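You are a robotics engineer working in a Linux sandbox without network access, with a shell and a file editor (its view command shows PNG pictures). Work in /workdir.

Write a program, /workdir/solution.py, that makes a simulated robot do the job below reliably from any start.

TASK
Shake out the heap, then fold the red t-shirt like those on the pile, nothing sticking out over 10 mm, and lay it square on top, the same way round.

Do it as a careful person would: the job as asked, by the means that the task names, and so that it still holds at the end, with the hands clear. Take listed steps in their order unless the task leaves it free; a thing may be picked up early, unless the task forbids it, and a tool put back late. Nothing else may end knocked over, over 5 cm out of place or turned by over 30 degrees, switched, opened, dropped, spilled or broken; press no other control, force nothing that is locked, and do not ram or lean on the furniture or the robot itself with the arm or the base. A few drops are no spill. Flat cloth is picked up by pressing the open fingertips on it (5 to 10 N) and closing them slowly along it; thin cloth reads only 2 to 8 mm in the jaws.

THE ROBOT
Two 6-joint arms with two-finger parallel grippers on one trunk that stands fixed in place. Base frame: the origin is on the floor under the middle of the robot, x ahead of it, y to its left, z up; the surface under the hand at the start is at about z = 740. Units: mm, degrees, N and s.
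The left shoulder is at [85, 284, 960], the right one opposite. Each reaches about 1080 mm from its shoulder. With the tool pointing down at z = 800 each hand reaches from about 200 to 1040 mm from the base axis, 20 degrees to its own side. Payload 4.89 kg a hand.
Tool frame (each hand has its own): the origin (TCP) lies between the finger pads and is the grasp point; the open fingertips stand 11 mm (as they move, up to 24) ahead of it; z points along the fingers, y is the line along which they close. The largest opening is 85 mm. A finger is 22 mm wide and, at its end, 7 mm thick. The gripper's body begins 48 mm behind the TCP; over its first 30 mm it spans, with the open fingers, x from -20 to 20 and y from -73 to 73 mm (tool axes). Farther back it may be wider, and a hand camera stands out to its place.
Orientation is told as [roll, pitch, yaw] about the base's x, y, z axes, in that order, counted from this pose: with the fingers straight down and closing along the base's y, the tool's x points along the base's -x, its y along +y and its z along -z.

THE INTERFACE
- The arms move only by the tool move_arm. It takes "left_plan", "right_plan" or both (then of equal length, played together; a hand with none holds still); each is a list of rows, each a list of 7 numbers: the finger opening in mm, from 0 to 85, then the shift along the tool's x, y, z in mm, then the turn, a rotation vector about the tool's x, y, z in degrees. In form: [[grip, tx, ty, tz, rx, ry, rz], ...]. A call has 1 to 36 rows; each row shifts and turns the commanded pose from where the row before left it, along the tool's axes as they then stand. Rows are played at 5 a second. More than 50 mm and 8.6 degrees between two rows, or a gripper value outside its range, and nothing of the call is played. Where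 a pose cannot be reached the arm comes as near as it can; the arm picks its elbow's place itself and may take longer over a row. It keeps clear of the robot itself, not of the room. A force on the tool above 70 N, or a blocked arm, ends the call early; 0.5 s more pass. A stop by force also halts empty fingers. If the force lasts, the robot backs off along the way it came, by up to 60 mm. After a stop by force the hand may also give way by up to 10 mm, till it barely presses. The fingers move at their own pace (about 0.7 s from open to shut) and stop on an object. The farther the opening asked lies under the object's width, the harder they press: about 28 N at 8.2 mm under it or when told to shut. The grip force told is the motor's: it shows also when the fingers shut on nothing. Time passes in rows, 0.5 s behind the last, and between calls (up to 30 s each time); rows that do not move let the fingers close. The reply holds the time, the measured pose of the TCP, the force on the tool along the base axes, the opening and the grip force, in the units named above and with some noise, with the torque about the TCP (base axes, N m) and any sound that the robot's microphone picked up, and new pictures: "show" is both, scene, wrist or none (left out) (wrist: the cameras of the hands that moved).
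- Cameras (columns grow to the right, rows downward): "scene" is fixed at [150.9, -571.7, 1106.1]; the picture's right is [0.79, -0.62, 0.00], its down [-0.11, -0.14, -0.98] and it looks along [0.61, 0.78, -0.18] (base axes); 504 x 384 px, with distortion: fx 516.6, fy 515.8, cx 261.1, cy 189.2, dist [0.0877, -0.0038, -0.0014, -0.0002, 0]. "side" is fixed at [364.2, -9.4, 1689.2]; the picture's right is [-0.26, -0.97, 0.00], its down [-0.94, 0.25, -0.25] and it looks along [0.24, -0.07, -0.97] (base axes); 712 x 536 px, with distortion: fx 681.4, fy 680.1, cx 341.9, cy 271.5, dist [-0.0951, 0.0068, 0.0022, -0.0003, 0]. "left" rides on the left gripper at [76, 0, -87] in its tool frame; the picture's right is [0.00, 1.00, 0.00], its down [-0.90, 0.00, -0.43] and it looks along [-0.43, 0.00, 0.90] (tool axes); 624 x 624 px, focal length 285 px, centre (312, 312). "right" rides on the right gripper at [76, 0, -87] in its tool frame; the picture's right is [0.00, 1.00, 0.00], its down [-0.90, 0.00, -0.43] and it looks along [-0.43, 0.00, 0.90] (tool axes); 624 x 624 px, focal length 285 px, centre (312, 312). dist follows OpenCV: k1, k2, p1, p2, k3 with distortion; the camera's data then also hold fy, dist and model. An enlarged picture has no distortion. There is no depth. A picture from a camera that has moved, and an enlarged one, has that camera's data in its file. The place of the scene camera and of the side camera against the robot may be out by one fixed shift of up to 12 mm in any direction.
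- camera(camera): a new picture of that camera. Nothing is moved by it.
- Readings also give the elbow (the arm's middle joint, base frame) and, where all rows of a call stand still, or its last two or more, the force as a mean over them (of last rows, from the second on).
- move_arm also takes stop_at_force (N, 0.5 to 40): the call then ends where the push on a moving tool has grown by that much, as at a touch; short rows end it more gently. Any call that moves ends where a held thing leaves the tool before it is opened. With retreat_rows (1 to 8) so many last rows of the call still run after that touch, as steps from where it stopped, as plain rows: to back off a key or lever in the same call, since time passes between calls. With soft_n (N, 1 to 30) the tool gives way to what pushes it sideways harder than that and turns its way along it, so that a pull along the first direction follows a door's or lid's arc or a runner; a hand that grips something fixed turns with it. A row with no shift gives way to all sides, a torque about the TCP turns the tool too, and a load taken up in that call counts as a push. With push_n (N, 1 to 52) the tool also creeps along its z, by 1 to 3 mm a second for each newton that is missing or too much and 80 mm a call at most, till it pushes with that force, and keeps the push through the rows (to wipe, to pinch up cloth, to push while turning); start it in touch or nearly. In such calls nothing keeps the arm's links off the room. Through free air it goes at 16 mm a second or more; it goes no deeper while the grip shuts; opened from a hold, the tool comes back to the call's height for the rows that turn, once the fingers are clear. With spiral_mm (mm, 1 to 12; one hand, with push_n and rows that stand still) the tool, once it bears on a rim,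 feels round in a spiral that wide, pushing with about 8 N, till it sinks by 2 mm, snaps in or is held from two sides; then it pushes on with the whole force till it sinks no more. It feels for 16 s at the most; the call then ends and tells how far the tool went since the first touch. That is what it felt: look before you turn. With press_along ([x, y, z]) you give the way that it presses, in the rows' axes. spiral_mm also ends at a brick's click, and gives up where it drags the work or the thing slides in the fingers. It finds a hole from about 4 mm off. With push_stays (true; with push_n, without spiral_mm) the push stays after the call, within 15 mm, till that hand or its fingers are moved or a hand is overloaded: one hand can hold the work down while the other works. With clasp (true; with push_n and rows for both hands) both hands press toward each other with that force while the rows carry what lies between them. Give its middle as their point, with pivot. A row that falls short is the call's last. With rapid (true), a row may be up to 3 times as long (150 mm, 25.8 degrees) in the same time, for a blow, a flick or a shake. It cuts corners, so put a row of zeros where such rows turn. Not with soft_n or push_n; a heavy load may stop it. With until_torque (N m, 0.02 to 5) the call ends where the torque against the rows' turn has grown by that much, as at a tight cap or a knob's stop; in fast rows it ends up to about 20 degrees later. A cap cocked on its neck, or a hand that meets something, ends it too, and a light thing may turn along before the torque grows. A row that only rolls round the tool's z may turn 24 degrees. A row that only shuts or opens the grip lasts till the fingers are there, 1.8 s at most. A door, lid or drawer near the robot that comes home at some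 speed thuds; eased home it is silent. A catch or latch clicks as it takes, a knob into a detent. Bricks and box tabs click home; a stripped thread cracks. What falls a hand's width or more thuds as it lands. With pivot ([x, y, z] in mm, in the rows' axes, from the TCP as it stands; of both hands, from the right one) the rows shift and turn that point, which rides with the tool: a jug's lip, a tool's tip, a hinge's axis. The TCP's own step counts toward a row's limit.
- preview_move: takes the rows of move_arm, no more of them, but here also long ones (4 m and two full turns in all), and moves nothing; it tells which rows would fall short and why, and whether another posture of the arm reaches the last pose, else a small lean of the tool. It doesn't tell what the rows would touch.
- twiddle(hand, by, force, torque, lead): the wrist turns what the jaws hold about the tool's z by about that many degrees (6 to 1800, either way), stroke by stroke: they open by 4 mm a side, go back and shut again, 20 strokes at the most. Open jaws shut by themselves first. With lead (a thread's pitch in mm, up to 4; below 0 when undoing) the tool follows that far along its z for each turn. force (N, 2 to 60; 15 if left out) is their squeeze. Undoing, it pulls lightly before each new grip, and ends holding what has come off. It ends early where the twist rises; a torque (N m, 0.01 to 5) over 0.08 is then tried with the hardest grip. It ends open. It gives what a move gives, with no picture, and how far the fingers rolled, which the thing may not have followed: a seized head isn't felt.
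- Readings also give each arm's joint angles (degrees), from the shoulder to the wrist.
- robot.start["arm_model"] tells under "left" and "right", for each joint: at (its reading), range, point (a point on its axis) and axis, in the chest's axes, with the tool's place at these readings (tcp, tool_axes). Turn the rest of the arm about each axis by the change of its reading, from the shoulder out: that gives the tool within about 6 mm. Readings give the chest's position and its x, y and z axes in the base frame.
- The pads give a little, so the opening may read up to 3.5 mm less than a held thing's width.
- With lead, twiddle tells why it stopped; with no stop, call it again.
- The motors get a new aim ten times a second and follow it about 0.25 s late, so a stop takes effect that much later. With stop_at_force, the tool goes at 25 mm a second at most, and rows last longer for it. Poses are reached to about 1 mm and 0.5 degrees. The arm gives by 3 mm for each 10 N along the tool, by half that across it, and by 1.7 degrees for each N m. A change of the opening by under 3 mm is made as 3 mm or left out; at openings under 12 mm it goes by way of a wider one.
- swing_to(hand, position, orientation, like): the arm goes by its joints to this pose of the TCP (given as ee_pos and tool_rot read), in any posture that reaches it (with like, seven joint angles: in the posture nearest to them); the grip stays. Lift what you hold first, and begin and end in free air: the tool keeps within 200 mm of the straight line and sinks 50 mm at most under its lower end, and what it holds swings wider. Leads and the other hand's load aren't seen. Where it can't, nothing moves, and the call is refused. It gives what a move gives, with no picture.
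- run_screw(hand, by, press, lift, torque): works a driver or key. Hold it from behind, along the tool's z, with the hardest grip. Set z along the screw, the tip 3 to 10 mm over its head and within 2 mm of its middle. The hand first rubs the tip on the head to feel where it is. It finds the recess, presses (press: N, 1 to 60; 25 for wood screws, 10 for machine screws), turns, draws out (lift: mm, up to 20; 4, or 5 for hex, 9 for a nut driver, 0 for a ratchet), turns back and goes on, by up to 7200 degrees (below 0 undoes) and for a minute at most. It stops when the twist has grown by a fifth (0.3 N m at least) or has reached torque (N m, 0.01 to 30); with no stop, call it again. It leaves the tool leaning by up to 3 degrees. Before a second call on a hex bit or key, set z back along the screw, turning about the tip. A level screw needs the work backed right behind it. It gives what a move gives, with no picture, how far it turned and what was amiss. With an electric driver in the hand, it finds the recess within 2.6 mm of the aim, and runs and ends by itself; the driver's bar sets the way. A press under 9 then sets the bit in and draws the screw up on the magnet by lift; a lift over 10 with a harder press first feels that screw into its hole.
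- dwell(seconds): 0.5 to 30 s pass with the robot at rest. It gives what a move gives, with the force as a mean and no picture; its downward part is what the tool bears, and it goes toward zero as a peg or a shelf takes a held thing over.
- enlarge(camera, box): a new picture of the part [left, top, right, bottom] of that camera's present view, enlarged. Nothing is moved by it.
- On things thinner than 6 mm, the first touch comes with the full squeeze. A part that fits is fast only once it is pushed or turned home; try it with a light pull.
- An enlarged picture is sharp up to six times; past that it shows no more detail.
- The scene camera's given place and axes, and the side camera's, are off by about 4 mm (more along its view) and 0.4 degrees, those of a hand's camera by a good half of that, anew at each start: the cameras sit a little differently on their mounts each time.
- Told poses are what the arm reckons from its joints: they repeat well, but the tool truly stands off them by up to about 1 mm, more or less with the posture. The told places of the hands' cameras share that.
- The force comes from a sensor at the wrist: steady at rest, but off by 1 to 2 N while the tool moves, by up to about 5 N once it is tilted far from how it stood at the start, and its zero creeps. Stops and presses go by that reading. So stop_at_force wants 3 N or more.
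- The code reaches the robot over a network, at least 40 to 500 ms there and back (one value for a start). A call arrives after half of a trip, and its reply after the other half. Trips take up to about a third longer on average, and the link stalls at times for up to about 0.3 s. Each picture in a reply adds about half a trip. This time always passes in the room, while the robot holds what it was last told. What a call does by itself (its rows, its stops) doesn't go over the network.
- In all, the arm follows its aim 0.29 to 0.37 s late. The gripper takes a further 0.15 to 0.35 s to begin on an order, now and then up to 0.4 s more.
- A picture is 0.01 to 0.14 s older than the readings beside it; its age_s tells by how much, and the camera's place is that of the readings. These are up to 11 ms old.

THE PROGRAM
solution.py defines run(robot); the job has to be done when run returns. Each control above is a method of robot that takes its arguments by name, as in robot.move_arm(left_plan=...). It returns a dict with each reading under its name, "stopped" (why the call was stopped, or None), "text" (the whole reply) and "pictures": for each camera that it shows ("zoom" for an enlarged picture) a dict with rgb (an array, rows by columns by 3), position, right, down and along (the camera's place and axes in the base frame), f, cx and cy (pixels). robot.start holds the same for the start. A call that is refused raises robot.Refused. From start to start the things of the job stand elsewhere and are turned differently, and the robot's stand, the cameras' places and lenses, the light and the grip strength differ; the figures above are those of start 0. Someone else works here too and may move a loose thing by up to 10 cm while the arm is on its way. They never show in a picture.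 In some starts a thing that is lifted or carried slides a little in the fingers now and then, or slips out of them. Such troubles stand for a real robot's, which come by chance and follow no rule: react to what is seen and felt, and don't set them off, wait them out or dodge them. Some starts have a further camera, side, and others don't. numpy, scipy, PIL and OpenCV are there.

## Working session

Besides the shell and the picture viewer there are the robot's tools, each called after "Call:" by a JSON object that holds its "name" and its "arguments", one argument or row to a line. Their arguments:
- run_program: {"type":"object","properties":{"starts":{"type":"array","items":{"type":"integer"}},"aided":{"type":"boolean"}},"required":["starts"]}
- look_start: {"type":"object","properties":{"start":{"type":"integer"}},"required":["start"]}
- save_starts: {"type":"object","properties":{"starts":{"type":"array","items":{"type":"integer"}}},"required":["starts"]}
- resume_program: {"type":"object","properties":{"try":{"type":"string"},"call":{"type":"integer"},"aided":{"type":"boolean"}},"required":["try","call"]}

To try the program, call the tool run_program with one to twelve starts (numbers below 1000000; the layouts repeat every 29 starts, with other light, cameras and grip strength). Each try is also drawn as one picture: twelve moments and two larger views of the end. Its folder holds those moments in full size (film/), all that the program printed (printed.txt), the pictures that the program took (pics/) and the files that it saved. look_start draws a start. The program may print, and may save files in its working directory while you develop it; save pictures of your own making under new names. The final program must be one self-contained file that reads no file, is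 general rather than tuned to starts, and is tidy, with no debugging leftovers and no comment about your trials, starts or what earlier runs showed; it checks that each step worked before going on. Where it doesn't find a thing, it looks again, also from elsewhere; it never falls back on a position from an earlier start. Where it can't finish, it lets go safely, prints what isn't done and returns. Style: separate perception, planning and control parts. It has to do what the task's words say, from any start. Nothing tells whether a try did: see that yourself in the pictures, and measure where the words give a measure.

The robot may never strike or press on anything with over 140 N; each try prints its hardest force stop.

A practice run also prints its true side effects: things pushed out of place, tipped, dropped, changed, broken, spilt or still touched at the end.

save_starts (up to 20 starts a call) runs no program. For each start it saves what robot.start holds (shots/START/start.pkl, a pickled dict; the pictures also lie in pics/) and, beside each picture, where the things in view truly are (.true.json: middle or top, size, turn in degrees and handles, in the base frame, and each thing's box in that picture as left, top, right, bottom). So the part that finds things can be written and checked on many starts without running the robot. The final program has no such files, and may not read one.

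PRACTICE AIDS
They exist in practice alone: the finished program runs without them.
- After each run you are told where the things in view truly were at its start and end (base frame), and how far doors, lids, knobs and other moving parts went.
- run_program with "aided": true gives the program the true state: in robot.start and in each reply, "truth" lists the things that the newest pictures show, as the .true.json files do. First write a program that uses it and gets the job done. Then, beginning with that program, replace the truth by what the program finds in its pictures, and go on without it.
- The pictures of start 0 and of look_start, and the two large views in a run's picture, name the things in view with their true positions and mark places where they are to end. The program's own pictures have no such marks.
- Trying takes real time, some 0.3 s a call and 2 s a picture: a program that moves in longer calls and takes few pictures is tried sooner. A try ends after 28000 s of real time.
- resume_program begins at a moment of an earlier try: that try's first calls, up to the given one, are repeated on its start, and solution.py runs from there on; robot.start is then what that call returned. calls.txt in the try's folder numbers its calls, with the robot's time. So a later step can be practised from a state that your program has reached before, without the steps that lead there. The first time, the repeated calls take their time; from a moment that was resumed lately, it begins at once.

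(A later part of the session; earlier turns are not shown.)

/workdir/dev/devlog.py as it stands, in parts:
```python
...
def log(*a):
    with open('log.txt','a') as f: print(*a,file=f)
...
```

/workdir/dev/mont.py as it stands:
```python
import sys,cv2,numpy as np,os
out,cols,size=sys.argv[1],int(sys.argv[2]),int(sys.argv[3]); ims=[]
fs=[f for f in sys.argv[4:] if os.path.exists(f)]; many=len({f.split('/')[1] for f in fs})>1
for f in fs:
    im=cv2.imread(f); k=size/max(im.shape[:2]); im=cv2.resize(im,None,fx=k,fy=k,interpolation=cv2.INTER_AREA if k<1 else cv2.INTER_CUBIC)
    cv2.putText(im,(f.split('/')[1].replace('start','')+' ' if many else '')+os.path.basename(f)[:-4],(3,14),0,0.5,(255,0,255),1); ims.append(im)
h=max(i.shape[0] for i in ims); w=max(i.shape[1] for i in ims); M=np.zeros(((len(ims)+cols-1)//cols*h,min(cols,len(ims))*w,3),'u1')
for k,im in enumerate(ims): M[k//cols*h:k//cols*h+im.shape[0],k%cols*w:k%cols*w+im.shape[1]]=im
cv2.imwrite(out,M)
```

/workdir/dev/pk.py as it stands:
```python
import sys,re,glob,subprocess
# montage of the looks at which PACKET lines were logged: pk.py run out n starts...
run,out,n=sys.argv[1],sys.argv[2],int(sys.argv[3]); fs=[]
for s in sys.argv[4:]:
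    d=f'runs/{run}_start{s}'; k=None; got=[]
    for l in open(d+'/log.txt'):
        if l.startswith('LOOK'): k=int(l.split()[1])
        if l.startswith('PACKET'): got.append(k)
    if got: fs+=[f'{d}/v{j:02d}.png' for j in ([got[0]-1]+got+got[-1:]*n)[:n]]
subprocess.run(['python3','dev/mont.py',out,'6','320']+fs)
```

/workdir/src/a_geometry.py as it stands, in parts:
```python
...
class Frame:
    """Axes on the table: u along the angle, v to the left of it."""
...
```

Call:
{"name": "run_program", "arguments": {
  "starts": [42,43,46,47,49,36,52,54,31,30,40,41]
}}

```text
start 42: the program ran to its end; ended at 190 s after 66 calls; force stops 0; side effects: none; picture: runs/024_start42/film.png
truly, at the start (base frame, mm): patched red t-shirt middle [723.0, 85.0, 763.0], its own corners (two of the hem, then the upper outer ends) [[632.0, 82.0, 742.0], [691.0, 11.0, 755.0], [762.0, -12.0, 751.0], [708.0, 191.0, 741.0]], the middle of its top edge [823.0, 32.0, 755.0], 24% lying open; short divider middle [595.0, 333.0, 757.0], turned -180.0 degrees; long divider middle [595.0, 368.0, 757.0], turned -180.0 degrees; short divider middle [595.0, 403.0, 757.0], turned -180.0 degrees; folded yellow t-shirt middle [610.0, -224.0, 770.0], turned -85.0 degrees; divider holder middle [595.0, 403.0, 746.0], turned -90.0 degrees; long divider middle [595.0, 438.0, 757.0], turned -180.0 degrees; folded blue t-shirt middle [616.0, -217.0, 750.0], turned -88.0 degrees; short divider middle [595.0, 473.0, 757.0], turned -180.0 degrees; green button tube middle [448.0, 437.0, 762.0], turned -90.0 degrees
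truly, at the end (base frame, mm): patched red t-shirt middle [588.0, -227.0, 795.0], its own corners (two of the hem, then the upper outer ends) [[650.0, -201.0, 785.0], [654.0, -262.0, 795.0], [648.0, -262.0, 797.0], [623.0, -186.0, 802.0]], the middle of its top edge [694.0, -221.0, 782.0], 28% lying open; green button tube middle [448.0, 437.0, 762.0], turned -90.0 degrees; short divider middle [595.0, 403.0, 757.0], turned -180.0 degrees; long divider middle [595.0, 368.0, 757.0], turned -180.0 degrees; long divider middle [595.0, 438.0, 757.0], turned -180.0 degrees; short divider middle [595.0, 333.0, 757.0], turned -180.0 degrees; short divider middle [595.0, 473.0, 757.0], turned -180.0 degrees; divider holder middle [595.0, 403.0, 746.0], turned -90.0 degrees; folded yellow t-shirt middle [610.0, -224.0, 770.0], turned -85.0 degrees
The shirt lies folded on the pile.

start 43: the program ran to its end; ended at 226 s after 69 calls; force stops 0; side effects: none; picture: runs/024_start43/film.png
truly, at the start (base frame, mm): patched red t-shirt middle [634.0, -43.0, 763.0], its own corners (two of the hem, then the upper outer ends) [[559.0, -95.0, 742.0], [646.0, -123.0, 755.0], [718.0, -104.0, 751.0], [564.0, 38.0, 741.0]], the middle of its top edge [746.0, -35.0, 755.0], 24% lying open; short divider middle [495.0, 233.0, 757.0], turned -180.0 degrees; long divider middle [495.0, 268.0, 757.0], turned -180.0 degrees; short divider middle [495.0, 303.0, 757.0], turned -180.0 degrees; divider holder middle [495.0, 303.0, 746.0], turned -90.0 degrees; long divider middle [495.0, 338.0, 757.0], turned -180.0 degrees; short divider middle [495.0, 373.0, 757.0], turned -180.0 degrees; leaflet middle [749.0, 525.0, 873.0], turned -90.0 degrees; folded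 yellow t-shirt middle [754.0, -336.0, 770.0], turned -61.0 degrees; folded blue t-shirt middle [755.0, -329.0, 750.0], turned -63.0 degrees; green button tube middle [348.0, 337.0, 762.0], turned -90.0 degrees
truly, at the end (base frame, mm): patched red t-shirt middle [445.0, -52.0, 746.0], its own corners (two of the hem, then the upper outer ends) [[397.0, -124.0, 765.0], [360.0, 108.0, 761.0], [631.0, 75.0, 742.0], [377.0, -274.0, 750.0]], the middle of its top edge [572.0, -141.0, 742.0], 76% lying open; short divider middle [495.0, 373.0, 757.0], turned -180.0 degrees; long divider middle [495.0, 338.0, 757.0], turned -180.0 degrees; short divider middle [495.0, 303.0, 757.0], turned -180.0 degrees; long divider middle [495.0, 268.0, 757.0], turned -180.0 degrees; green button tube middle [348.0, 337.0, 762.0], turned -90.0 degrees; divider holder middle [495.0, 303.0, 746.0], turned -90.0 degrees; short divider middle [495.0, 233.0, 757.0], turned -180.0 degrees; blue darning wool middle [282.0, 375.0, 761.0], turned -90.0 degrees; leaflet middle [749.0, 525.0, 873.0], turned -90.0 degrees; pink chalk shaker middle [282.0, 300.0, 760.0], turned -90.0 degrees
Not done: the shirt isn't shaken out: it doesn't come to lie flat.

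start 46: the program ran to its end; ended at 187 s after 66 calls; force stops 0; side effects: none; picture: runs/024_start46/film.png
truly, at the start (base frame, mm): patched red t-shirt middle [731.0, 107.0, 763.0], its own corners (two of the hem, then the upper outer ends) [[645.0, 79.0, 742.0], [721.0, 27.0, 755.0], [796.0, 25.0, 751.0], [687.0, 205.0, 741.0]], the middle of its top edge [842.0, 84.0, 755.0], 24% lying open; short divider middle [595.0, 433.0, 757.0], turned -180.0 degrees; long divider middle [595.0, 468.0, 757.0], turned -180.0 degrees; short divider middle [595.0, 503.0, 757.0], turned -180.0 degrees; divider holder middle [595.0, 503.0, 746.0], turned -90.0 degrees; long divider middle [595.0, 538.0, 757.0], turned -180.0 degrees; folded yellow t-shirt middle [765.0, -111.0, 770.0], turned -80.0 degrees; short divider middle [595.0, 573.0, 757.0], turned -180.0 degrees; green button tube middle [448.0, 537.0, 762.0], turned -90.0 degrees; folded blue t-shirt middle [769.0, -101.0, 750.0], turned -82.0 degrees; pink chalk shaker middle [382.0, 500.0, 760.0], turned -90.0 degrees; blue darning wool middle [382.0, 575.0, 761.0], turned -90.0 degrees; number four slice middle [655.0, -450.0, 749.0], turned -180.0 degrees; number two slice middle [775.0, -451.0, 749.0], turned -180.0 degrees
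truly, at the end (base frame, mm): patched red t-shirt middle [749.0, -117.0, 796.0], its own corners (two of the hem, then the upper outer ends) [[795.0, -83.0, 788.0], [810.0, -159.0, 784.0], [810.0, -149.0, 793.0], [761.0, -78.0, 790.0]], the middle of its top edge [856.0, -97.0, 782.0], 29% lying open; short divider middle [595.0, 433.0, 757.0], turned -180.0 degrees; pink chalk shaker middle [382.0, 500.0, 760.0], turned -90.0 degrees; long divider middle [595.0, 468.0, 757.0], turned -180.0 degrees; divider holder middle [595.0, 503.0, 746.0], turned -90.0 degrees; number four slice middle [655.0, -450.0, 749.0], turned -180.0 degrees
Not done: it isn't as long as those on the pile.

start 47: the program ran to its end; ended at 205 s after 67 calls; force stops 0; side effects: none; picture: runs/024_start47/film.png
truly, at the start (base frame, mm): patched red t-shirt middle [600.0, -18.0, 763.0], its own corners (two of the hem, then the upper outer ends) [[509.0, -25.0, 742.0], [571.0, -93.0, 755.0], [643.0, -112.0, 751.0], [579.0, 88.0, 741.0]], the middle of its top edge [701.0, -66.0, 755.0], 24% lying open; folded yellow t-shirt middle [684.0, -238.0, 770.0], turned -101.0 degrees; folded blue t-shirt middle [688.0, -234.0, 750.0], turned -104.0 degrees; short divider middle [495.0, 333.0, 757.0], turned -180.0 degrees; long divider middle [495.0, 368.0, 757.0], turned -180.0 degrees; short divider middle [495.0, 403.0, 757.0], turned -180.0 degrees; divider holder middle [495.0, 403.0, 746.0], turned -90.0 degrees; long divider middle [495.0, 438.0, 757.0], turned -180.0 degrees; short divider middle [495.0, 473.0, 757.0], turned -180.0 degrees; number four slice middle [555.0, -550.0, 749.0], turned -180.0 degrees; green button tube middle [348.0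, 437.0, 762.0], turned -90.0 degrees; number two slice middle [675.0, -551.0, 749.0], turned -180.0 degrees; pink chalk shaker middle [282.0, 400.0, 760.0], turned -90.0 degrees; hem plate middle [778.0, -560.0, 744.0], turned 90.0 degrees; blue darning wool middle [282.0, 475.0, 761.0], turned -90.0 degrees
truly, at the end (base frame, mm): patched red t-shirt middle [662.0, -234.0, 796.0], its own corners (two of the hem, then the upper outer ends) [[718.0, -233.0, 793.0], [707.0, -273.0, 799.0], [683.0, -279.0, 798.0], [703.0, -205.0, 792.0]], the middle of its top edge [766.0, -256.0, 782.0], 28% lying open; short divider middle [495.0, 403.0, 757.0], turned -180.0 degrees; long divider middle [495.0, 368.0, 757.0], turned -180.0 degrees; long divider middle [495.0, 438.0, 757.0], turned -180.0 degrees; short divider middle [495.0, 333.0, 757.0], turned -180.0 degrees; short divider middle [495.0, 473.0, 757.0], turned -180.0 degrees; divider holder middle [495.0, 403.0, 746.0], turned -90.0 degrees; green button tube middle [348.0, 437.0, 762.0], turned -90.0 degrees; pink chalk shaker middle [282.0, 400.0, 760.0], turned -90.0 degrees; number four slice middle [555.0, -550.0, 749.0], turned -180.0 degrees; blue darning wool middle [282.0, 475.0, 761.0], turned -90.0 degrees
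The shirt lies folded on the pile.

start 49: the program ran to its end; ended at 205 s after 66 calls; force stops 0; side effects: none; picture: runs/024_start49/film.png
truly, at the start (base frame, mm): patched red t-shirt middle [703.0, 7.0, 763.0], its own corners (two of the hem, then the upper outer ends) [[630.0, -47.0, 742.0], [718.0, -72.0, 755.0], [790.0, -51.0, 751.0], [630.0, 86.0, 741.0]], the middle of its top edge [815.0, 19.0, 755.0], 24% lying open; folded yellow t-shirt middle [783.0, -251.0, 770.0], turned -87.0 degrees; folded blue t-shirt middle [789.0, -245.0, 750.0], turned -90.0 degrees; short divider middle [545.0, 283.0, 757.0], turned -180.0 degrees; long divider middle [545.0, 318.0, 757.0], turned -180.0 degrees; short divider middle [545.0, 353.0, 757.0], turned -180.0 degrees; divider holder middle [545.0, 353.0, 746.0], turned -90.0 degrees; long divider middle [545.0, 388.0, 757.0], turned -180.0 degrees; green button tube middle [398.0, 388.0, 762.0], turned -90.0 degrees; short divider middle [545.0, 423.0, 757.0], turned -180.0 degrees; pink chalk shaker middle [332.0, 350.0, 760.0], turned -90.0 degrees; number two slice middle [725.0, -601.0, 749.0], turned -180.0 degrees; number four slice middle [605.0, -599.0, 749.0], turned -180.0 degrees; blue darning wool middle [332.0, 425.0, 761.0], turned -90.0 degrees; hem plate middle [828.0, -610.0, 744.0], turned 90.0 degrees
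truly, at the end (base frame, mm): patched red t-shirt middle [772.0, -256.0, 798.0], its own corners (two of the hem, then the upper outer ends) [[832.0, -253.0, 782.0], [788.0, -267.0, 782.0], [875.0, -337.0, 775.0], [810.0, -219.0, 804.0]], the middle of its top edge [853.0, -290.0, 782.0], 26% lying open; green button tube middle [398.0, 388.0, 762.0], turned -90.0 degrees; long divider middle [545.0, 388.0, 757.0], turned -180.0 degrees; short divider middle [545.0, 423.0, 757.0], turned -180.0 degrees; short divider middle [545.0, 353.0, 757.0], turned -180.0 degrees; long divider middle [545.0, 318.0, 757.0], turned -180.0 degrees; divider holder middle [545.0, 353.0, 746.0], turned -90.0 degrees; short divider middle [545.0, 283.0, 757.0], turned -180.0 degrees; pink chalk shaker middle [332.0, 350.0, 760.0], turned -90.0 degrees
Not done: it isn't square; something sticks out at a side; the hem sticks out beyond the shoulders.

start 36: the program ran to its end; ended at 220 s after 69 calls; force stops 0; side effects: none; picture: runs/024_start36/film.png
truly, at the start (base frame, mm): patched red t-shirt middle [717.0, -62.0, 763.0], its own corners (two of the hem, then the upper outer ends) [[627.0, -73.0, 742.0], [691.0, -138.0, 755.0], [764.0, -155.0, 751.0], [692.0, 43.0, 741.0]], the middle of its top edge [821.0, -106.0, 755.0], 24% lying open; folded yellow t-shirt middle [769.0, -291.0, 770.0], turned -59.0 degrees; folded blue t-shirt middle [770.0, -284.0, 750.0], turned -62.0 degrees; short divider middle [545.0, 283.0, 757.0], turned -180.0 degrees; long divider middle [545.0, 318.0, 757.0], turned -180.0 degrees; short divider middle [545.0, 353.0, 757.0], turned -180.0 degrees; divider holder middle [545.0, 353.0, 746.0], turned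 -90.0 degrees; long divider middle [545.0, 388.0, 757.0], turned -180.0 degrees; number two slice middle [725.0, -601.0, 749.0], turned -180.0 degrees; number four slice middle [605.0, -600.0, 749.0], turned -180.0 degrees; short divider middle [545.0, 423.0, 757.0], turned -180.0 degrees; hem plate middle [828.0, -610.0, 744.0], turned 90.0 degrees; green button tube middle [398.0, 387.0, 762.0], turned -90.0 degrees; number eight slice middle [725.0, -683.0, 749.0], turned -180.0 degrees; number three slice middle [605.0, -686.0, 749.0], turned -180.0 degrees
truly, at the end (base frame, mm): patched red t-shirt middle [575.0, 101.0, 754.0], its own corners (two of the hem, then the upper outer ends) [[658.0, 166.0, 742.0], [801.0, 101.0, 753.0], [561.0, 141.0, 744.0], [492.0, 67.0, 741.0]], the middle of its top edge [435.0, 131.0, 742.0], 43% lying open; green button tube middle [398.0, 387.0, 762.0], turned -90.0 degrees; long divider middle [545.0, 388.0, 757.0], turned -180.0 degrees; short divider middle [545.0, 423.0, 757.0], turned -180.0 degrees; short divider middle [545.0, 353.0, 757.0], turned -180.0 degrees; long divider middle [545.0, 318.0, 757.0], turned -180.0 degrees; divider holder middle [545.0, 353.0, 746.0], turned -90.0 degrees; short divider middle [545.0, 283.0, 757.0], turned -180.0 degrees; blue darning wool middle [332.0, 425.0, 761.0], turned -90.0 degrees; pink chalk shaker middle [332.0, 350.0, 760.0], turned -90.0 degrees
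Not done: the shirt isn't shaken out: it doesn't come to lie flat.

start 52: the program ran to its end; ended at 201 s after 73 calls; force stops 0; side effects: none; picture: runs/024_start52/film.png
truly, at the start (base frame, mm): patched red t-shirt middle [689.0, -12.0, 763.0], its own corners (two of the hem, then the upper outer ends) [[600.0, -33.0, 742.0], [671.0, -91.0, 755.0], [746.0, -100.0, 751.0], [652.0, 89.0, 741.0]], the middle of its top edge [797.0, -44.0, 755.0], 23% lying open; folded yellow t-shirt middle [589.0, -249.0, 770.0], turned -67.0 degrees; folded blue t-shirt middle [591.0, -239.0, 750.0], turned -70.0 degrees; short divider middle [545.0, 333.0, 757.0], turned -180.0 degrees; long divider middle [545.0, 368.0, 757.0], turned -180.0 degrees; short divider middle [545.0, 403.0, 757.0], turned -180.0 degrees; divider holder middle [545.0, 403.0, 746.0], turned -90.0 degrees; long divider middle [545.0, 438.0, 757.0], turned -180.0 degrees; short divider middle [545.0, 473.0, 757.0], turned -180.0 degrees; number four slice middle [605.0, -549.0, 749.0], turned -180.0 degrees; number two slice middle [725.0, -551.0, 749.0], turned -180.0 degrees; green button tube middle [398.0, 438.0, 762.0], turned -90.0 degrees; hem plate middle [828.0, -560.0, 744.0], turned 90.0 degrees; pink chalk shaker middle [332.0, 400.0, 760.0], turned -90.0 degrees
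truly, at the end (base frame, mm): patched red t-shirt middle [563.0, -239.0, 797.0], its own corners (two of the hem, then the upper outer ends) [[633.0, -180.0, 782.0], [516.0, -177.0, 760.0], [581.0, -309.0, 782.0], [523.0, -217.0, 796.0]], the middle of its top edge [652.0, -212.0, 782.0], 28% lying open; short divider middle [545.0, 403.0, 757.0], turned -180.0 degrees; green button tube middle [398.0, 438.0, 762.0], turned -90.0 degrees; long divider middle [545.0, 368.0, 757.0], turned -180.0 degrees; long divider middle [545.0, 438.0, 757.0], turned -180.0 degrees; short divider middle [545.0, 333.0, 757.0], turned -180.0 degrees; short divider middle [545.0, 473.0, 757.0], turned -180.0 degrees; divider holder middle [545.0, 403.0, 746.0], turned -90.0 degrees; pink chalk shaker middle [332.0, 400.0, 760.0], turned -90.0 degrees; blue darning wool middle [332.0, 475.0, 761.0], turned -90.0 degrees; folded yellow t-shirt middle [589.0, -249.0, 770.0], turned -67.0 degrees; folded blue t-shirt middle [591.0, -239.0, 750.0], turned -70.0 degrees; number four slice middle [605.0, -549.0, 749.0], turned -180.0 degrees
Not done: the hem sticks out beyond the shoulders.

start 54: the program ran to its end; ended at 209 s after 60 calls; force stops 0; side effects: none; picture: runs/024_start54/film.png
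truly, at the start (base frame, mm): patched red t-shirt middle [761.0, 12.0, 763.0], its own corners (two of the hem, then the upper outer ends) [[670.0, 18.0, 742.0], [721.0, -58.0, 755.0], [789.0, -89.0, 751.0], [756.0, 119.0, 741.0]], the middle of its top edge [854.0, -51.0, 755.0], 24% lying open; folded yellow t-shirt middle [644.0, -246.0, 770.0], turned -127.0 degrees; folded blue t-shirt middle [645.0, -243.0, 750.0], turned -130.0 degrees; long divider middle [645.0, 318.0, 757.0], turned -180.0 degrees; short divider middle [645.0, 283.0, 757.0], turned -180.0 degrees; short divider middle [645.0, 353.0, 757.0], turned -180.0 degrees; long divider middle [645.0, 388.0, 757.0], turned -180.0 degrees; divider holder middle [645.0, 353.0, 746.0], turned -90.0 degrees; short divider middle [645.0, 423.0, 757.0], turned -180.0 degrees; green button tube middle [498.0, 387.0, 762.0], turned -90.0 degrees; pink chalk shaker middle [432.0, 350.0, 760.0], turned -90.0 degrees; blue darning wool middle [432.0, 425.0, 761.0], turned -90.0 degrees; number four slice middle [705.0, -600.0, 749.0], turned -180.0 degrees
truly, at the end (base frame, mm): patched red t-shirt middle [650.0, 107.0, 753.0], its own corners (two of the hem, then the upper outer ends) [[437.0, 128.0, 749.0], [612.0, 195.0, 742.0], [877.0, 162.0, 753.0], [508.0, 65.0, 741.0]], the middle of its top edge [694.0, 151.0, 742.0], 40% lying open; green button tube middle [498.0, 387.0, 762.0], turned -90.0 degrees; blue darning wool middle [432.0, 425.0, 761.0], turned -90.0 degrees; pink chalk shaker middle [432.0, 350.0, 760.0], turned -90.0 degrees; long divider middle [645.0, 388.0, 757.0], turned -180.0 degrees; short divider middle [645.0, 423.0, 757.0], turned -180.0 degrees; short divider middle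 [645.0, 353.0, 757.0], turned -180.0 degrees; long divider middle [645.0, 318.0, 757.0], turned -180.0 degrees; divider holder middle [645.0, 353.0, 746.0], turned -90.0 degrees; short divider middle [647.0, 283.0, 757.0], turned -179.0 degrees; folded yellow t-shirt middle [644.0, -246.0, 770.0], turned -127.0 degrees
Not done: the shirt isn't shaken out: it doesn't come to lie flat.

start 31: the program ran to its end; ended at 217 s after 73 calls; force stops 0; side effects: none; picture: runs/024_start31/film.png
truly, at the start (base frame, mm): patched red t-shirt middle [677.0, -40.0, 763.0], its own corners (two of the hem, then the upper outer ends) [[595.0, -82.0, 742.0], [678.0, -121.0, 755.0], [753.0, -112.0, 751.0], [618.0, 49.0, 741.0]], the middle of its top edge [789.0, -46.0, 755.0], 24% lying open; folded yellow t-shirt middle [793.0, -260.0, 770.0], turned -117.0 degrees; short divider middle [545.0, 283.0, 757.0], turned -180.0 degrees; folded blue t-shirt middle [795.0, -258.0, 750.0], turned -120.0 degrees; long divider middle [545.0, 318.0, 757.0], turned -180.0 degrees; short divider middle [545.0, 353.0, 757.0], turned -180.0 degrees; divider holder middle [545.0, 353.0, 746.0], turned -90.0 degrees; long divider middle [545.0, 388.0, 757.0], turned -180.0 degrees; short divider middle [545.0, 423.0, 757.0], turned -180.0 degrees; number four slice middle [605.0, -599.0, 749.0], turned -180.0 degrees; green button tube middle [398.0, 388.0, 762.0], turned -90.0 degrees; number two slice middle [725.0, -601.0, 749.0], turned -180.0 degrees; pink chalk shaker middle [332.0, 350.0, 760.0], turned -90.0 degrees; hem plate middle [828.0, -610.0, 744.0], turned 90.0 degrees; blue darning wool middle [332.0, 425.0, 761.0], turned -90.0 degrees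; number three slice middle [605.0, -686.0, 749.0], turned -180.0 degrees
truly, at the end (base frame, mm): patched red t-shirt middle [788.0, -259.0, 796.0], its own corners (two of the hem, then the upper outer ends) [[878.0, -290.0, 791.0], [861.0, -332.0, 795.0], [760.0, -303.0, 790.0], [803.0, -206.0, 790.0]], the middle of its top edge [861.0, -300.0, 797.0], 24% lying open
Not done: the hem sticks out beyond the shoulders.

start 30: the program ran to its end; ended at 216 s after 67 calls; force stops 0; side effects: none; picture: runs/024_start30/film.png
truly, at the start (base frame, mm): patched red t-shirt middle [745.0, 161.0, 763.0], its own corners (two of the hem, then the upper outer ends) [[659.0, 129.0, 742.0], [737.0, 80.0, 755.0], [812.0, 81.0, 751.0], [696.0, 257.0, 741.0]], the middle of its top edge [856.0, 142.0, 755.0], 24% lying open; short divider middle [595.0, 433.0, 757.0], turned -180.0 degrees; long divider middle [595.0, 468.0, 757.0], turned -180.0 degrees; short divider middle [595.0, 503.0, 757.0], turned -180.0 degrees; divider holder middle [595.0, 503.0, 746.0], turned -90.0 degrees; long divider middle [595.0, 538.0, 757.0], turned -180.0 degrees; short divider middle [595.0, 573.0, 757.0], turned -180.0 degrees; green button tube middle [448.0, 537.0, 762.0], turned -90.0 degrees; pink chalk shaker middle [382.0, 500.0, 760.0], turned -90.0 degrees; blue darning wool middle [382.0, 575.0, 761.0], turned -90.0 degrees; leaflet middle [849.0, 725.0, 873.0], turned -90.0 degrees; folded yellow t-shirt middle [814.0, -159.0, 770.0], turned -65.0 degrees; folded blue t-shirt middle [815.0, -149.0, 750.0], turned -68.0 degrees
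truly, at the end (base frame, mm): patched red t-shirt middle [804.0, -180.0, 794.0], its own corners (two of the hem, then the upper outer ends) [[897.0, -104.0, 791.0], [916.0, -123.0, 789.0], [838.0, -208.0, 789.0], [696.0, -225.0, 742.0]], the middle of its top edge [878.0, -215.0, 827.0], 31% lying open; short divider middle [595.0, 433.0, 757.0], turned -180.0 degrees; green button tube middle [448.0, 537.0, 762.0], turned -90.0 degrees; pink chalk shaker middle [382.0, 500.0, 760.0], turned -90.0 degrees; long divider middle [595.0, 468.0, 757.0], turned -180.0 degrees; short divider middle [595.0, 503.0, 757.0], turned -180.0 degrees; long divider middle [595.0, 538.0, 757.0], turned -180.0 degrees; divider holder middle [595.0, 503.0, 746.0], turned -90.0 degrees; blue darning wool middle [382.0, 575.0, 761.0], turned -90.0 degrees; number four slice middle [655.0, -450.0, 749.0], turned -180.0 degrees; short divider middle [595.0, 573.0, 757.0], turned -180.0 degrees
Not done: its front doesn't lie on top; it isn't as long as those on the pile; it isn't square; something sticks out at a side; the hem sticks out beyond the shoulders.

start 40: the program ran to its end; ended at 217 s after 68 calls; force stops 0; side effects: none; picture: runs/024_start40/film.png
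truly, at the start (base frame, mm): patched red t-shirt middle [586.0, 11.0, 763.0], its own corners (two of the hem, then the upper outer ends) [[497.0, 29.0, 742.0], [537.0, -54.0, 755.0], [602.0, -92.0, 751.0], [595.0, 118.0, 741.0]], the middle of its top edge [671.0, -63.0, 755.0], 24% lying open; folded yellow t-shirt middle [650.0, -308.0, 770.0], turned -79.0 degrees; folded blue t-shirt middle [655.0, -298.0, 750.0], turned -82.0 degrees; short divider middle [545.0, 283.0, 757.0], turned -180.0 degrees; long divider middle [545.0, 318.0, 757.0], turned -180.0 degrees; short divider middle [545.0, 353.0, 757.0], turned -180.0 degrees; divider holder middle [545.0, 353.0, 746.0], turned -90.0 degrees; long divider middle [545.0, 388.0, 757.0], turned -180.0 degrees; green button tube middle [398.0, 387.0, 762.0], turned -90.0 degrees; short divider middle [545.0, 423.0, 757.0], turned -180.0 degrees; pink chalk shaker middle [332.0, 350.0, 760.0], turned -90.0 degrees; number four slice middle [605.0, -600.0, 749.0], turned -180.0 degrees; blue darning wool middle [332.0, 425.0, 761.0], turned -90.0 degrees; number two slice middle [725.0, -601.0, 749.0], turned -180.0 degrees
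truly, at the end (base frame, mm): patched red t-shirt middle [662.0, -299.0, 794.0], its own corners (two of the hem, then the upper outer ends) [[757.0, -273.0, 792.0], [765.0, -292.0, 782.0], [677.0, -347.0, 792.0], [664.0, -252.0, 790.0]], the middle of its top edge [748.0, -302.0, 792.0], 26% lying open; green button tube middle [398.0, 387.0, 762.0], turned -90.0 degrees; long divider middle [545.0, 388.0, 757.0], turned -180.0 degrees; short divider middle [545.0, 423.0, 757.0], turned -180.0 degrees; short divider middle [545.0, 353.0, 757.0], turned -180.0 degrees; long divider middle [545.0, 318.0, 757.0], turned -180.0 degrees; divider holder middle [545.0, 353.0, 746.0], turned -90.0 degrees; short divider middle [545.0, 283.0, 757.0], turned -180.0 degrees; blue darning wool middle [332.0, 425.0, 761.0], turned -90.0 degrees; pink chalk shaker middle [332.0, 350.0, 760.0], turned -90.0 degrees; folded yellow t-shirt middle [650.0, -308.0, 770.0], turned -79.0 degrees; folded blue t-shirt middle [655.0, -298.0, 750.0], turned -82.0 degrees
The shirt lies folded on the pile.

start 41: the program ran to its end; ended at 253 s after 86 calls; force stops 0; side effects: none; picture: runs/024_start41/film.png
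truly, at the start (base frame, mm): patched red t-shirt middle [606.0, -90.0, 763.0], its own corners (two of the hem, then the upper outer ends) [[521.0, -123.0, 742.0], [599.0, -171.0, 755.0], [674.0, -169.0, 751.0], [556.0, 5.0, 741.0]], the middle of its top edge [717.0, -108.0, 755.0], 24% lying open; short divider middle [495.0, 233.0, 757.0], turned -180.0 degrees; folded yellow t-shirt middle [602.0, -345.0, 770.0], turned -61.0 degrees; long divider middle [495.0, 268.0, 757.0], turned -180.0 degrees; folded blue t-shirt middle [603.0, -338.0, 750.0], turned -63.0 degrees; short divider middle [495.0, 303.0, 757.0], turned -180.0 degrees; divider holder middle [495.0, 303.0, 746.0], turned -90.0 degrees; long divider middle [495.0, 338.0, 757.0], turned -180.0 degrees; short divider middle [495.0, 373.0, 757.0], turned -180.0 degrees; green button tube middle [348.0, 337.0, 762.0], turned -90.0 degrees
truly, at the end (base frame, mm): patched red t-shirt middle [614.0, -339.0, 795.0], its own corners (two of the hem, then the upper outer ends) [[691.0, -274.0, 781.0], [714.0, -325.0, 795.0], [649.0, -372.0, 792.0], [598.0, -280.0, 790.0]], the middle of its top edge [679.0, -283.0, 792.0], 27% lying open; short divider middle [495.0, 373.0, 757.0], turned -180.0 degrees; long divider middle [495.0, 338.0, 757.0], turned -180.0 degrees; folded yellow t-shirt middle [602.0, -345.0, 770.0], turned -61.0 degrees; short divider middle [495.0, 303.0, 757.0], turned -180.0 degrees; long divider middle [495.0, 268.0, 757.0], turned -180.0 degrees; divider holder middle [495.0, 303.0, 746.0], turned -90.0 degrees; folded blue t-shirt middle [603.0, -338.0, 750.0], turned -63.0 degrees; short divider middle [495.0, 233.0, 757.0], turned -180.0 degrees; leaflet middle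 [749.0, 525.0, 873.0], turned -90.0 degrees
Not done: the hem sticks out beyond the shoulders.
```

```bash
cd /workdir; cat > dev/sum.sh <<'E'
#!/bin/bash
r=$1; shift; for s in "$@"; do echo == $s; grep -v "^  move" runs/${r}_start$s/log.txt | grep -v "^LOOK\|^PILE\|^MARGIN" | sed "s/Frame(origin=array//; s/it isn't//g; s/those on the pile//g; s/something sticks out at a side/out/g; s/the hem sticks out beyond the shoulders/hem/g" | awk '/^SPREAD/{printf "%s ",$2; next} /^WIDTH/{w[n++%2]=$0; next} /^PACKET/{if(n){print w[0]; print w[1]; n=0}} {print}' | cut -c1-190; done
E
chmod +x dev/sum.sh; dev/sum.sh 024 42 46 47 49 52 31 30 40 41 43 36 54; python3 dev/pk.py 024 dev/a.png 3 42 46 47 49 52 31 30 40 41
```

```text
== 42
single ends hem VARIANT 13 {'v': 1, 'hem': 5}
WIDTH [82, 81, 82, 80, 79, 78, 80, 79, 77, 77, 75] end [394, 391, 395]
WIDTH [81, 80, 80, 79, 79, 79, 77, 77, 76, 74, 72] end [394, 391, 395]
PACKET [458.  87.] ang 2.7 L 203 W 169 fill 0.90 out 11.0 lead 1.8 ["its front doesn't lie on top", 'out', 'hem'] onpile [-226.  242.] [-19. 412.] turn -2.2 False
PACKET [ 595. -228.] ang 3.5 L 210 W 172 fill 0.87 out 8.2 lead 10.2 [] onpile [-117.  -87.] [93. 84.] turn -1.3 False
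PRINT The shirt lies folded on the pile.
== 46
single ends hem VARIANT 17 {'v': 1, 'hem': 15}
WIDTH [84, 85, 86, 88, 84, 84, 85, 84, 82, 82, 82] end [389, 389, 390]
WIDTH [75, 75, 78, 78, 77, 77, 76, 75, 73, 72, 72] end [389, 389, 390]
PACKET [487. 138.] ang 13.0 L 207 W 172 fill 0.90 out 12.4 lead 2.4 ["its front doesn't lie on top", 'out', 'hem'] onpile [-325.  211.] [-119.  383.] turn 2.1 False
PACKET [ 758. -115.] ang 10.6 L 214 W 170 fill 0.92 out 2.6 lead 8.8 [" as long as "] onpile [-112.  -87.] [102.  83.] turn -0.3 True
PRINT Not done:  as long as .
== 47
single ends hem VARIANT 18 {'v': 1, 'hem': 15}
WIDTH [90, 89, 87, 87, 85, 85, 86, 86, 83, 79, 78] end [386, 385, 386]
WIDTH [76, 75, 76, 76, 73, 74, 73, 72, 72, 70, 67] end [386, 385, 386]
PACKET [459.  31.] ang 8.6 L 198 W 171 fill 0.91 out 8.2 lead 1.1 ["its front doesn't lie on top", 'hem'] onpile [-371.  120.] [-151.  330.] turn 19.2 False
PACKET [ 671. -236.] ang -10.5 L 209 W 171 fill 0.88 out 6.2 lead 9.5 [] onpile [-113.  -85.] [96. 86.] turn 0.1 True
PRINT The shirt lies folded on the pile.
== 49
single ends hem VARIANT 20 {'v': 5, 'hem': 5}
WIDTH [78, 78, 81, 79, 78, 78, 78, 79, 78, 76, 72] end [390, 389, 391]
WIDTH [88, 89, 90, 89, 89, 89, 88, 86, 86, 84, 84] end [390, 389, 391]
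PACKET [486. -39.] ang 20.1 L 200 W 176 fill 0.91 out 10.1 lead -0.3 ["its front doesn't lie on top", 'out', 'hem'] onpile [-388.  128.] [-167.  339.] turn 16.8 False
PACKET [ 775. -268.] ang -7.6 L 210 W 169 fill 0.84 out 11.8 lead 2.3 [" square", 'out', 'hem'] onpile [-110. -111.] [92. 85.] turn -10.9 False
PRINT Not done:  square; out; hem.
== 52
single ends hem VARIANT 23 {'v': 3}
WIDTH [86, 86, 87, 86, 85, 84, 85, 86, 87, 87, 84] end [380, 381, 384]
WIDTH [96, 97, 98, 98, 97, 97, 97, 96, 95, 94, 92] end [380, 381, 384]
PACKET [624.  39.] ang 2.8 L 198 W 191 fill 0.91 out 5.1 lead -4.1 ['hem'] onpile [ 37. 139.] [270. 371.] turn -20.3 False
PACKET [ 573. -240.] ang 18.3 L 194 W 195 fill 0.88 out 5.7 lead 0.2 ['hem'] onpile [-107.  -79.] [ 92. 121.] turn -4.8 False
PRINT Not done: hem.
== 31
single ends hem VARIANT 2 {'v': 3}
WIDTH [86, 86, 86, 85, 83, 83, 84, 84, 83, 82, 80] end [384, 380, 382]
WIDTH [80, 84, 83, 82, 81, 83, 83, 81, 81, 78, 77] end [384, 380, 382]
PACKET [651.   6.] ang 22.4 L 188 W 172 fill 0.95 out 1.1 lead 1.4 ['hem'] onpile [-360.   55.] [-126.  292.] turn 49.2 False
PACKET [ 791. -264.] ang -27.7 L 187 W 171 fill 0.88 out 5.6 lead 2.4 ['hem'] onpile [-90. -86.] [96. 85.] turn -0.9 True
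PRINT Not done: hem.
== 30
single ends hem VARIANT 1 {'v': 4, 'hem': 0}
WIDTH [86, 87, 87, 85, 84, 84, 83, 83, 82, 80, 78] end [394, 391, 394]
WIDTH [80, 80, 81, 82, 79, 79, 80, 78, 78, 74, 72] end [394, 391, 394]
PACKET [477.  27.] ang 23.0 L 199 W 174 fill 0.91 out 10.9 lead -0.2 ["its front doesn't lie on top", 'out', 'hem'] onpile [-323.  225.] [-119.  398.] turn -2.0 False
PACKET [ 795. -172.] ang 27.1 L 254 W 175 fill 0.79 out 22.8 lead -1.6 ["its front doesn't lie on top", " as long as ", " square", 'out', 'hem'] onpile [-143.  -91.] [110.  88.] turn 2.1 Fal
PRINT Not done: its front doesn't lie on top;  as long as ;  square; out; hem.
== 40
single ends hem VARIANT 11 {'v': 4, 'hem': 0}
WIDTH [88, 88, 89, 86, 83, 81, 82, 82, 81, 81, 80] end [384, 386, 386]
WIDTH [72, 73, 73, 74, 73, 74, 75, 74, 73, 70, 64] end [384, 386, 386]
PACKET [467.  -4.] ang 2.5 L 194 W 167 fill 0.92 out 7.9 lead -0.5 ["its front doesn't lie on top", 'hem'] onpile [-224.  240.] [-16. 425.] turn -8.7 False
PACKET [ 668. -297.] ang 6.8 L 183 W 170 fill 0.91 out 5.6 lead 7.0 [] onpile [-73. -83.] [110.  96.] turn -4.4 True
PRINT The shirt lies folded on the pile.
== 41
single single ends sleeves hem VARIANT 12 {'v': 4, 'hem': 0}
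WIDTH [75, 76, 79, 79, 77, 76, 76, 76, 74, 72, 73] end [380, 383, 387]
WIDTH [94, 95, 97, 97, 96, 97, 96, 95, 95, 92, 88] end [380, 383, 387]
PACKET [459. -54.] ang 1.6 L 195 W 183 fill 0.91 out 7.5 lead 1.1 ["its front doesn't lie on top", 'hem'] onpile [-91. 213.] [137. 441.] turn -27.9 False
PACKET [ 621. -339.] ang 30.2 L 182 W 176 fill 0.93 out 2.6 lead -0.4 ['hem'] onpile [-70. -89.] [112.  87.] turn 0.7 False
PRINT Not done: hem.
== 43
single ends single ends single single ends PRINT Not done: the shirt isn't shaken out: it doesn't come to lie flat.
== 36
single ends single single ends single single PRINT Not done: the shirt isn't shaken out: it doesn't come to lie flat.
== 54
single ends single single ends single PRINT Not done: the shirt isn't shaken out: it doesn't come to lie flat.
```

View /workdir/dev/a.png

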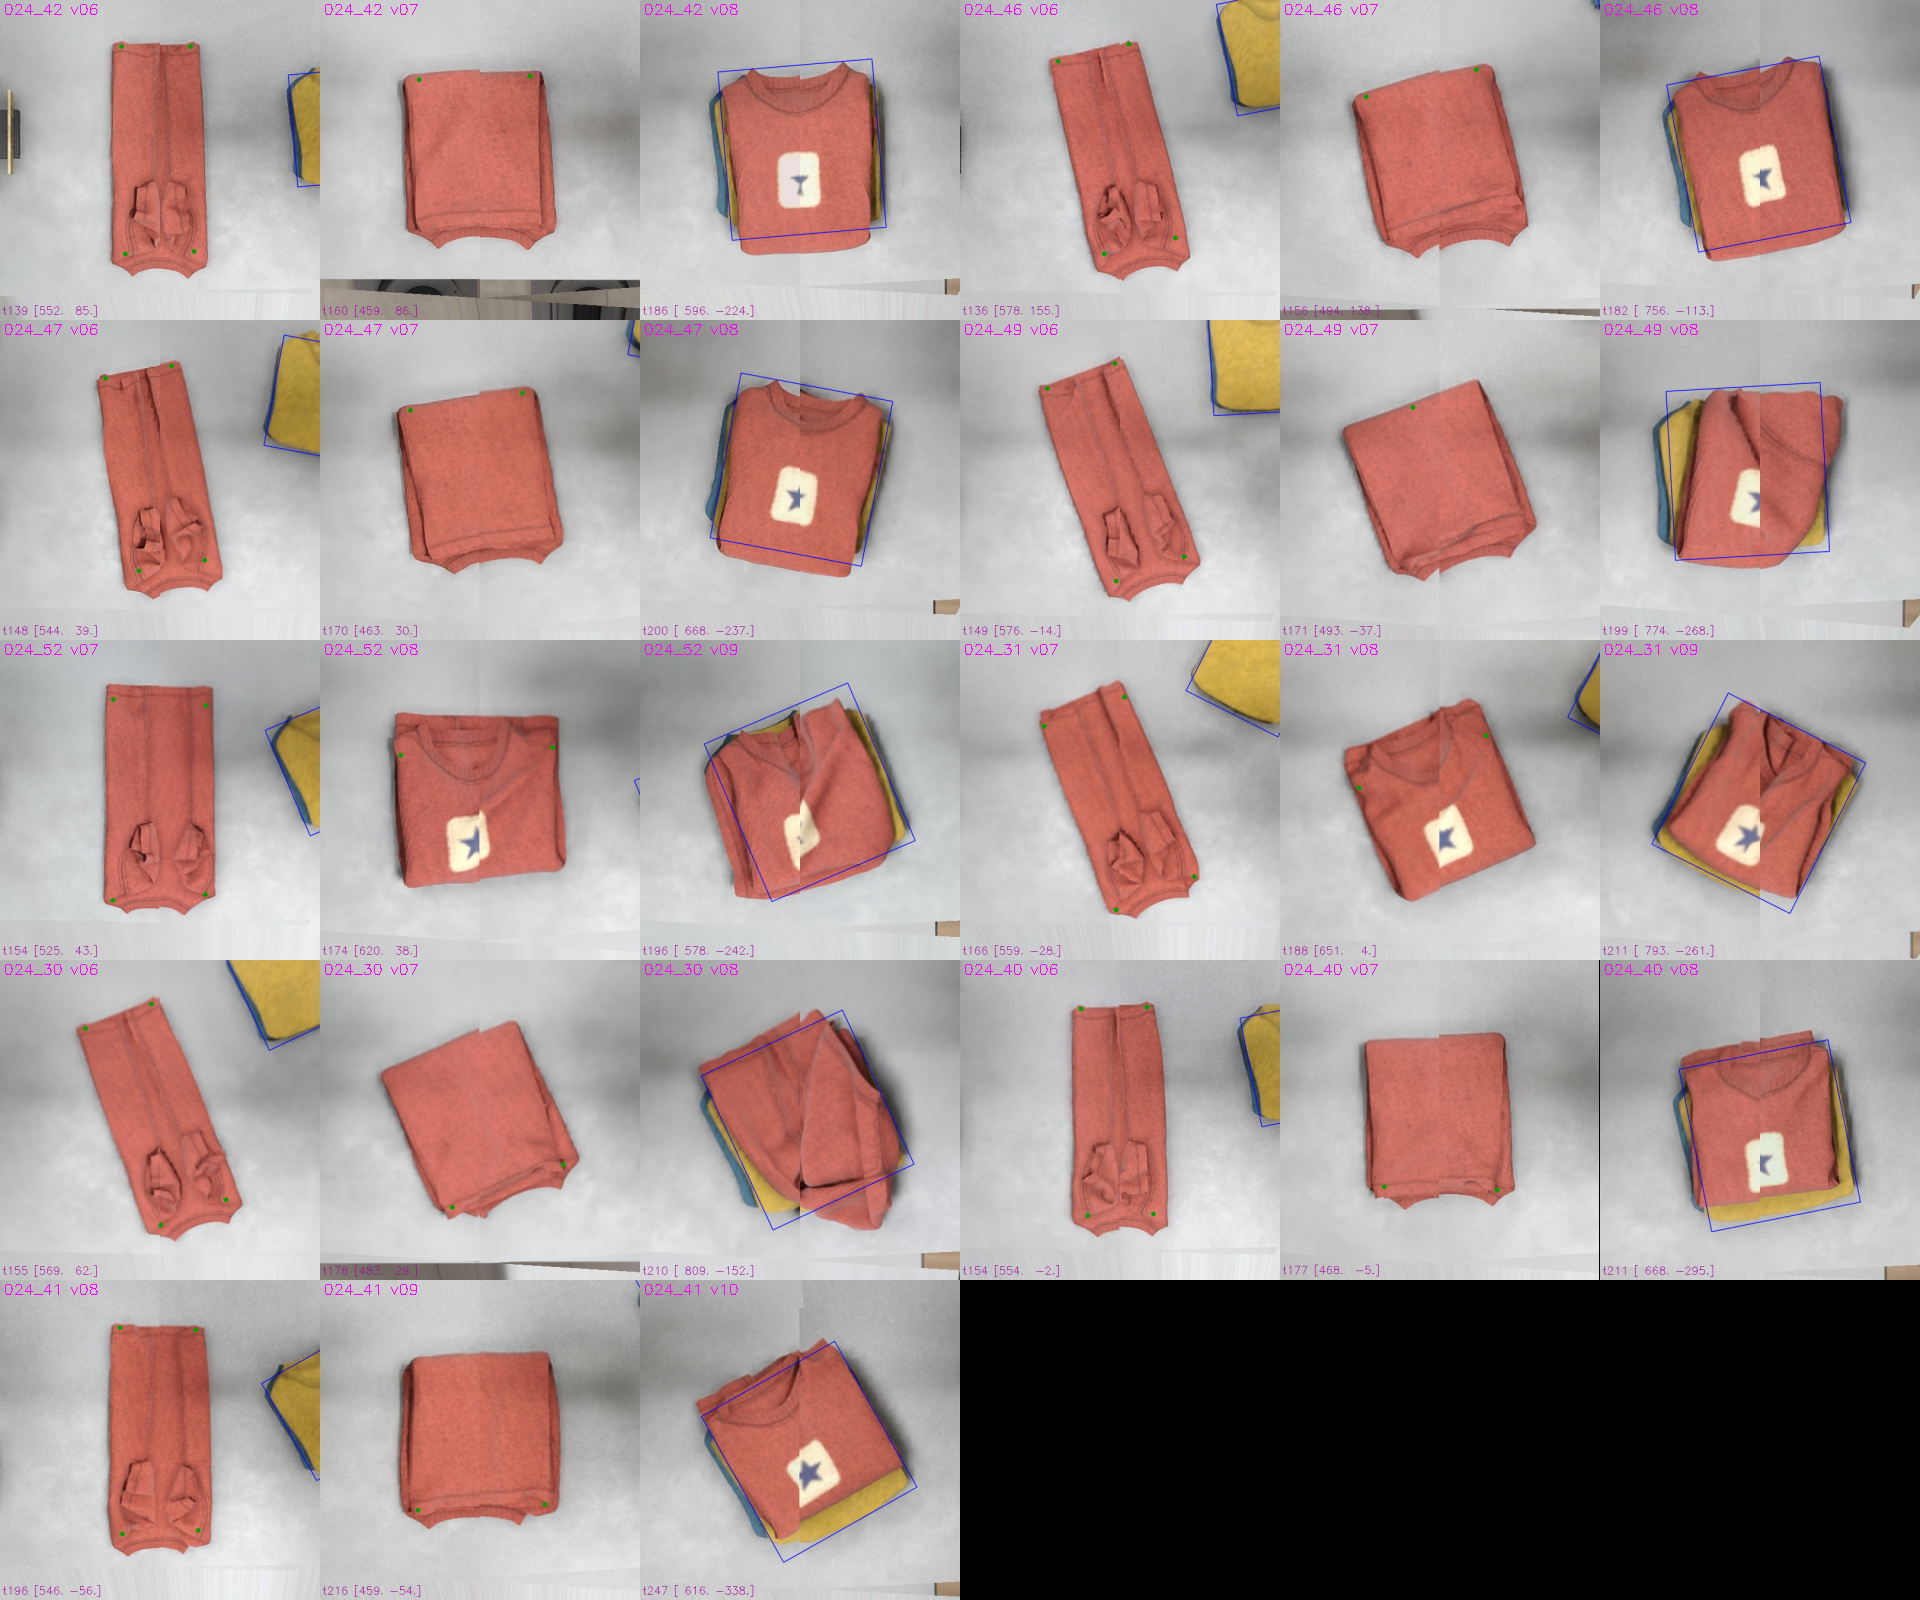

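```bash
cd /workdir; python3 dev/mont.py dev/a.png 3 480 $(for s in 42 46 47; do ls runs/024_start$s/pics/*zoom.png;  ls runs/024_start$s/pics/*scene.png | tail -1; done); python3 dev/mont.py dev/b.png 8 250 $(for d in 024_start43 024_start36 024_start54; do for k in 1 2 3 4 5 6 7 8; do f=runs/$d/v0$k.png; [ -f $f ] && echo $f || echo runs/$d/v01.png; done; done) runs/023_start44/v*.png runs/023_start45/v*.png
```

```text
(no output)
```

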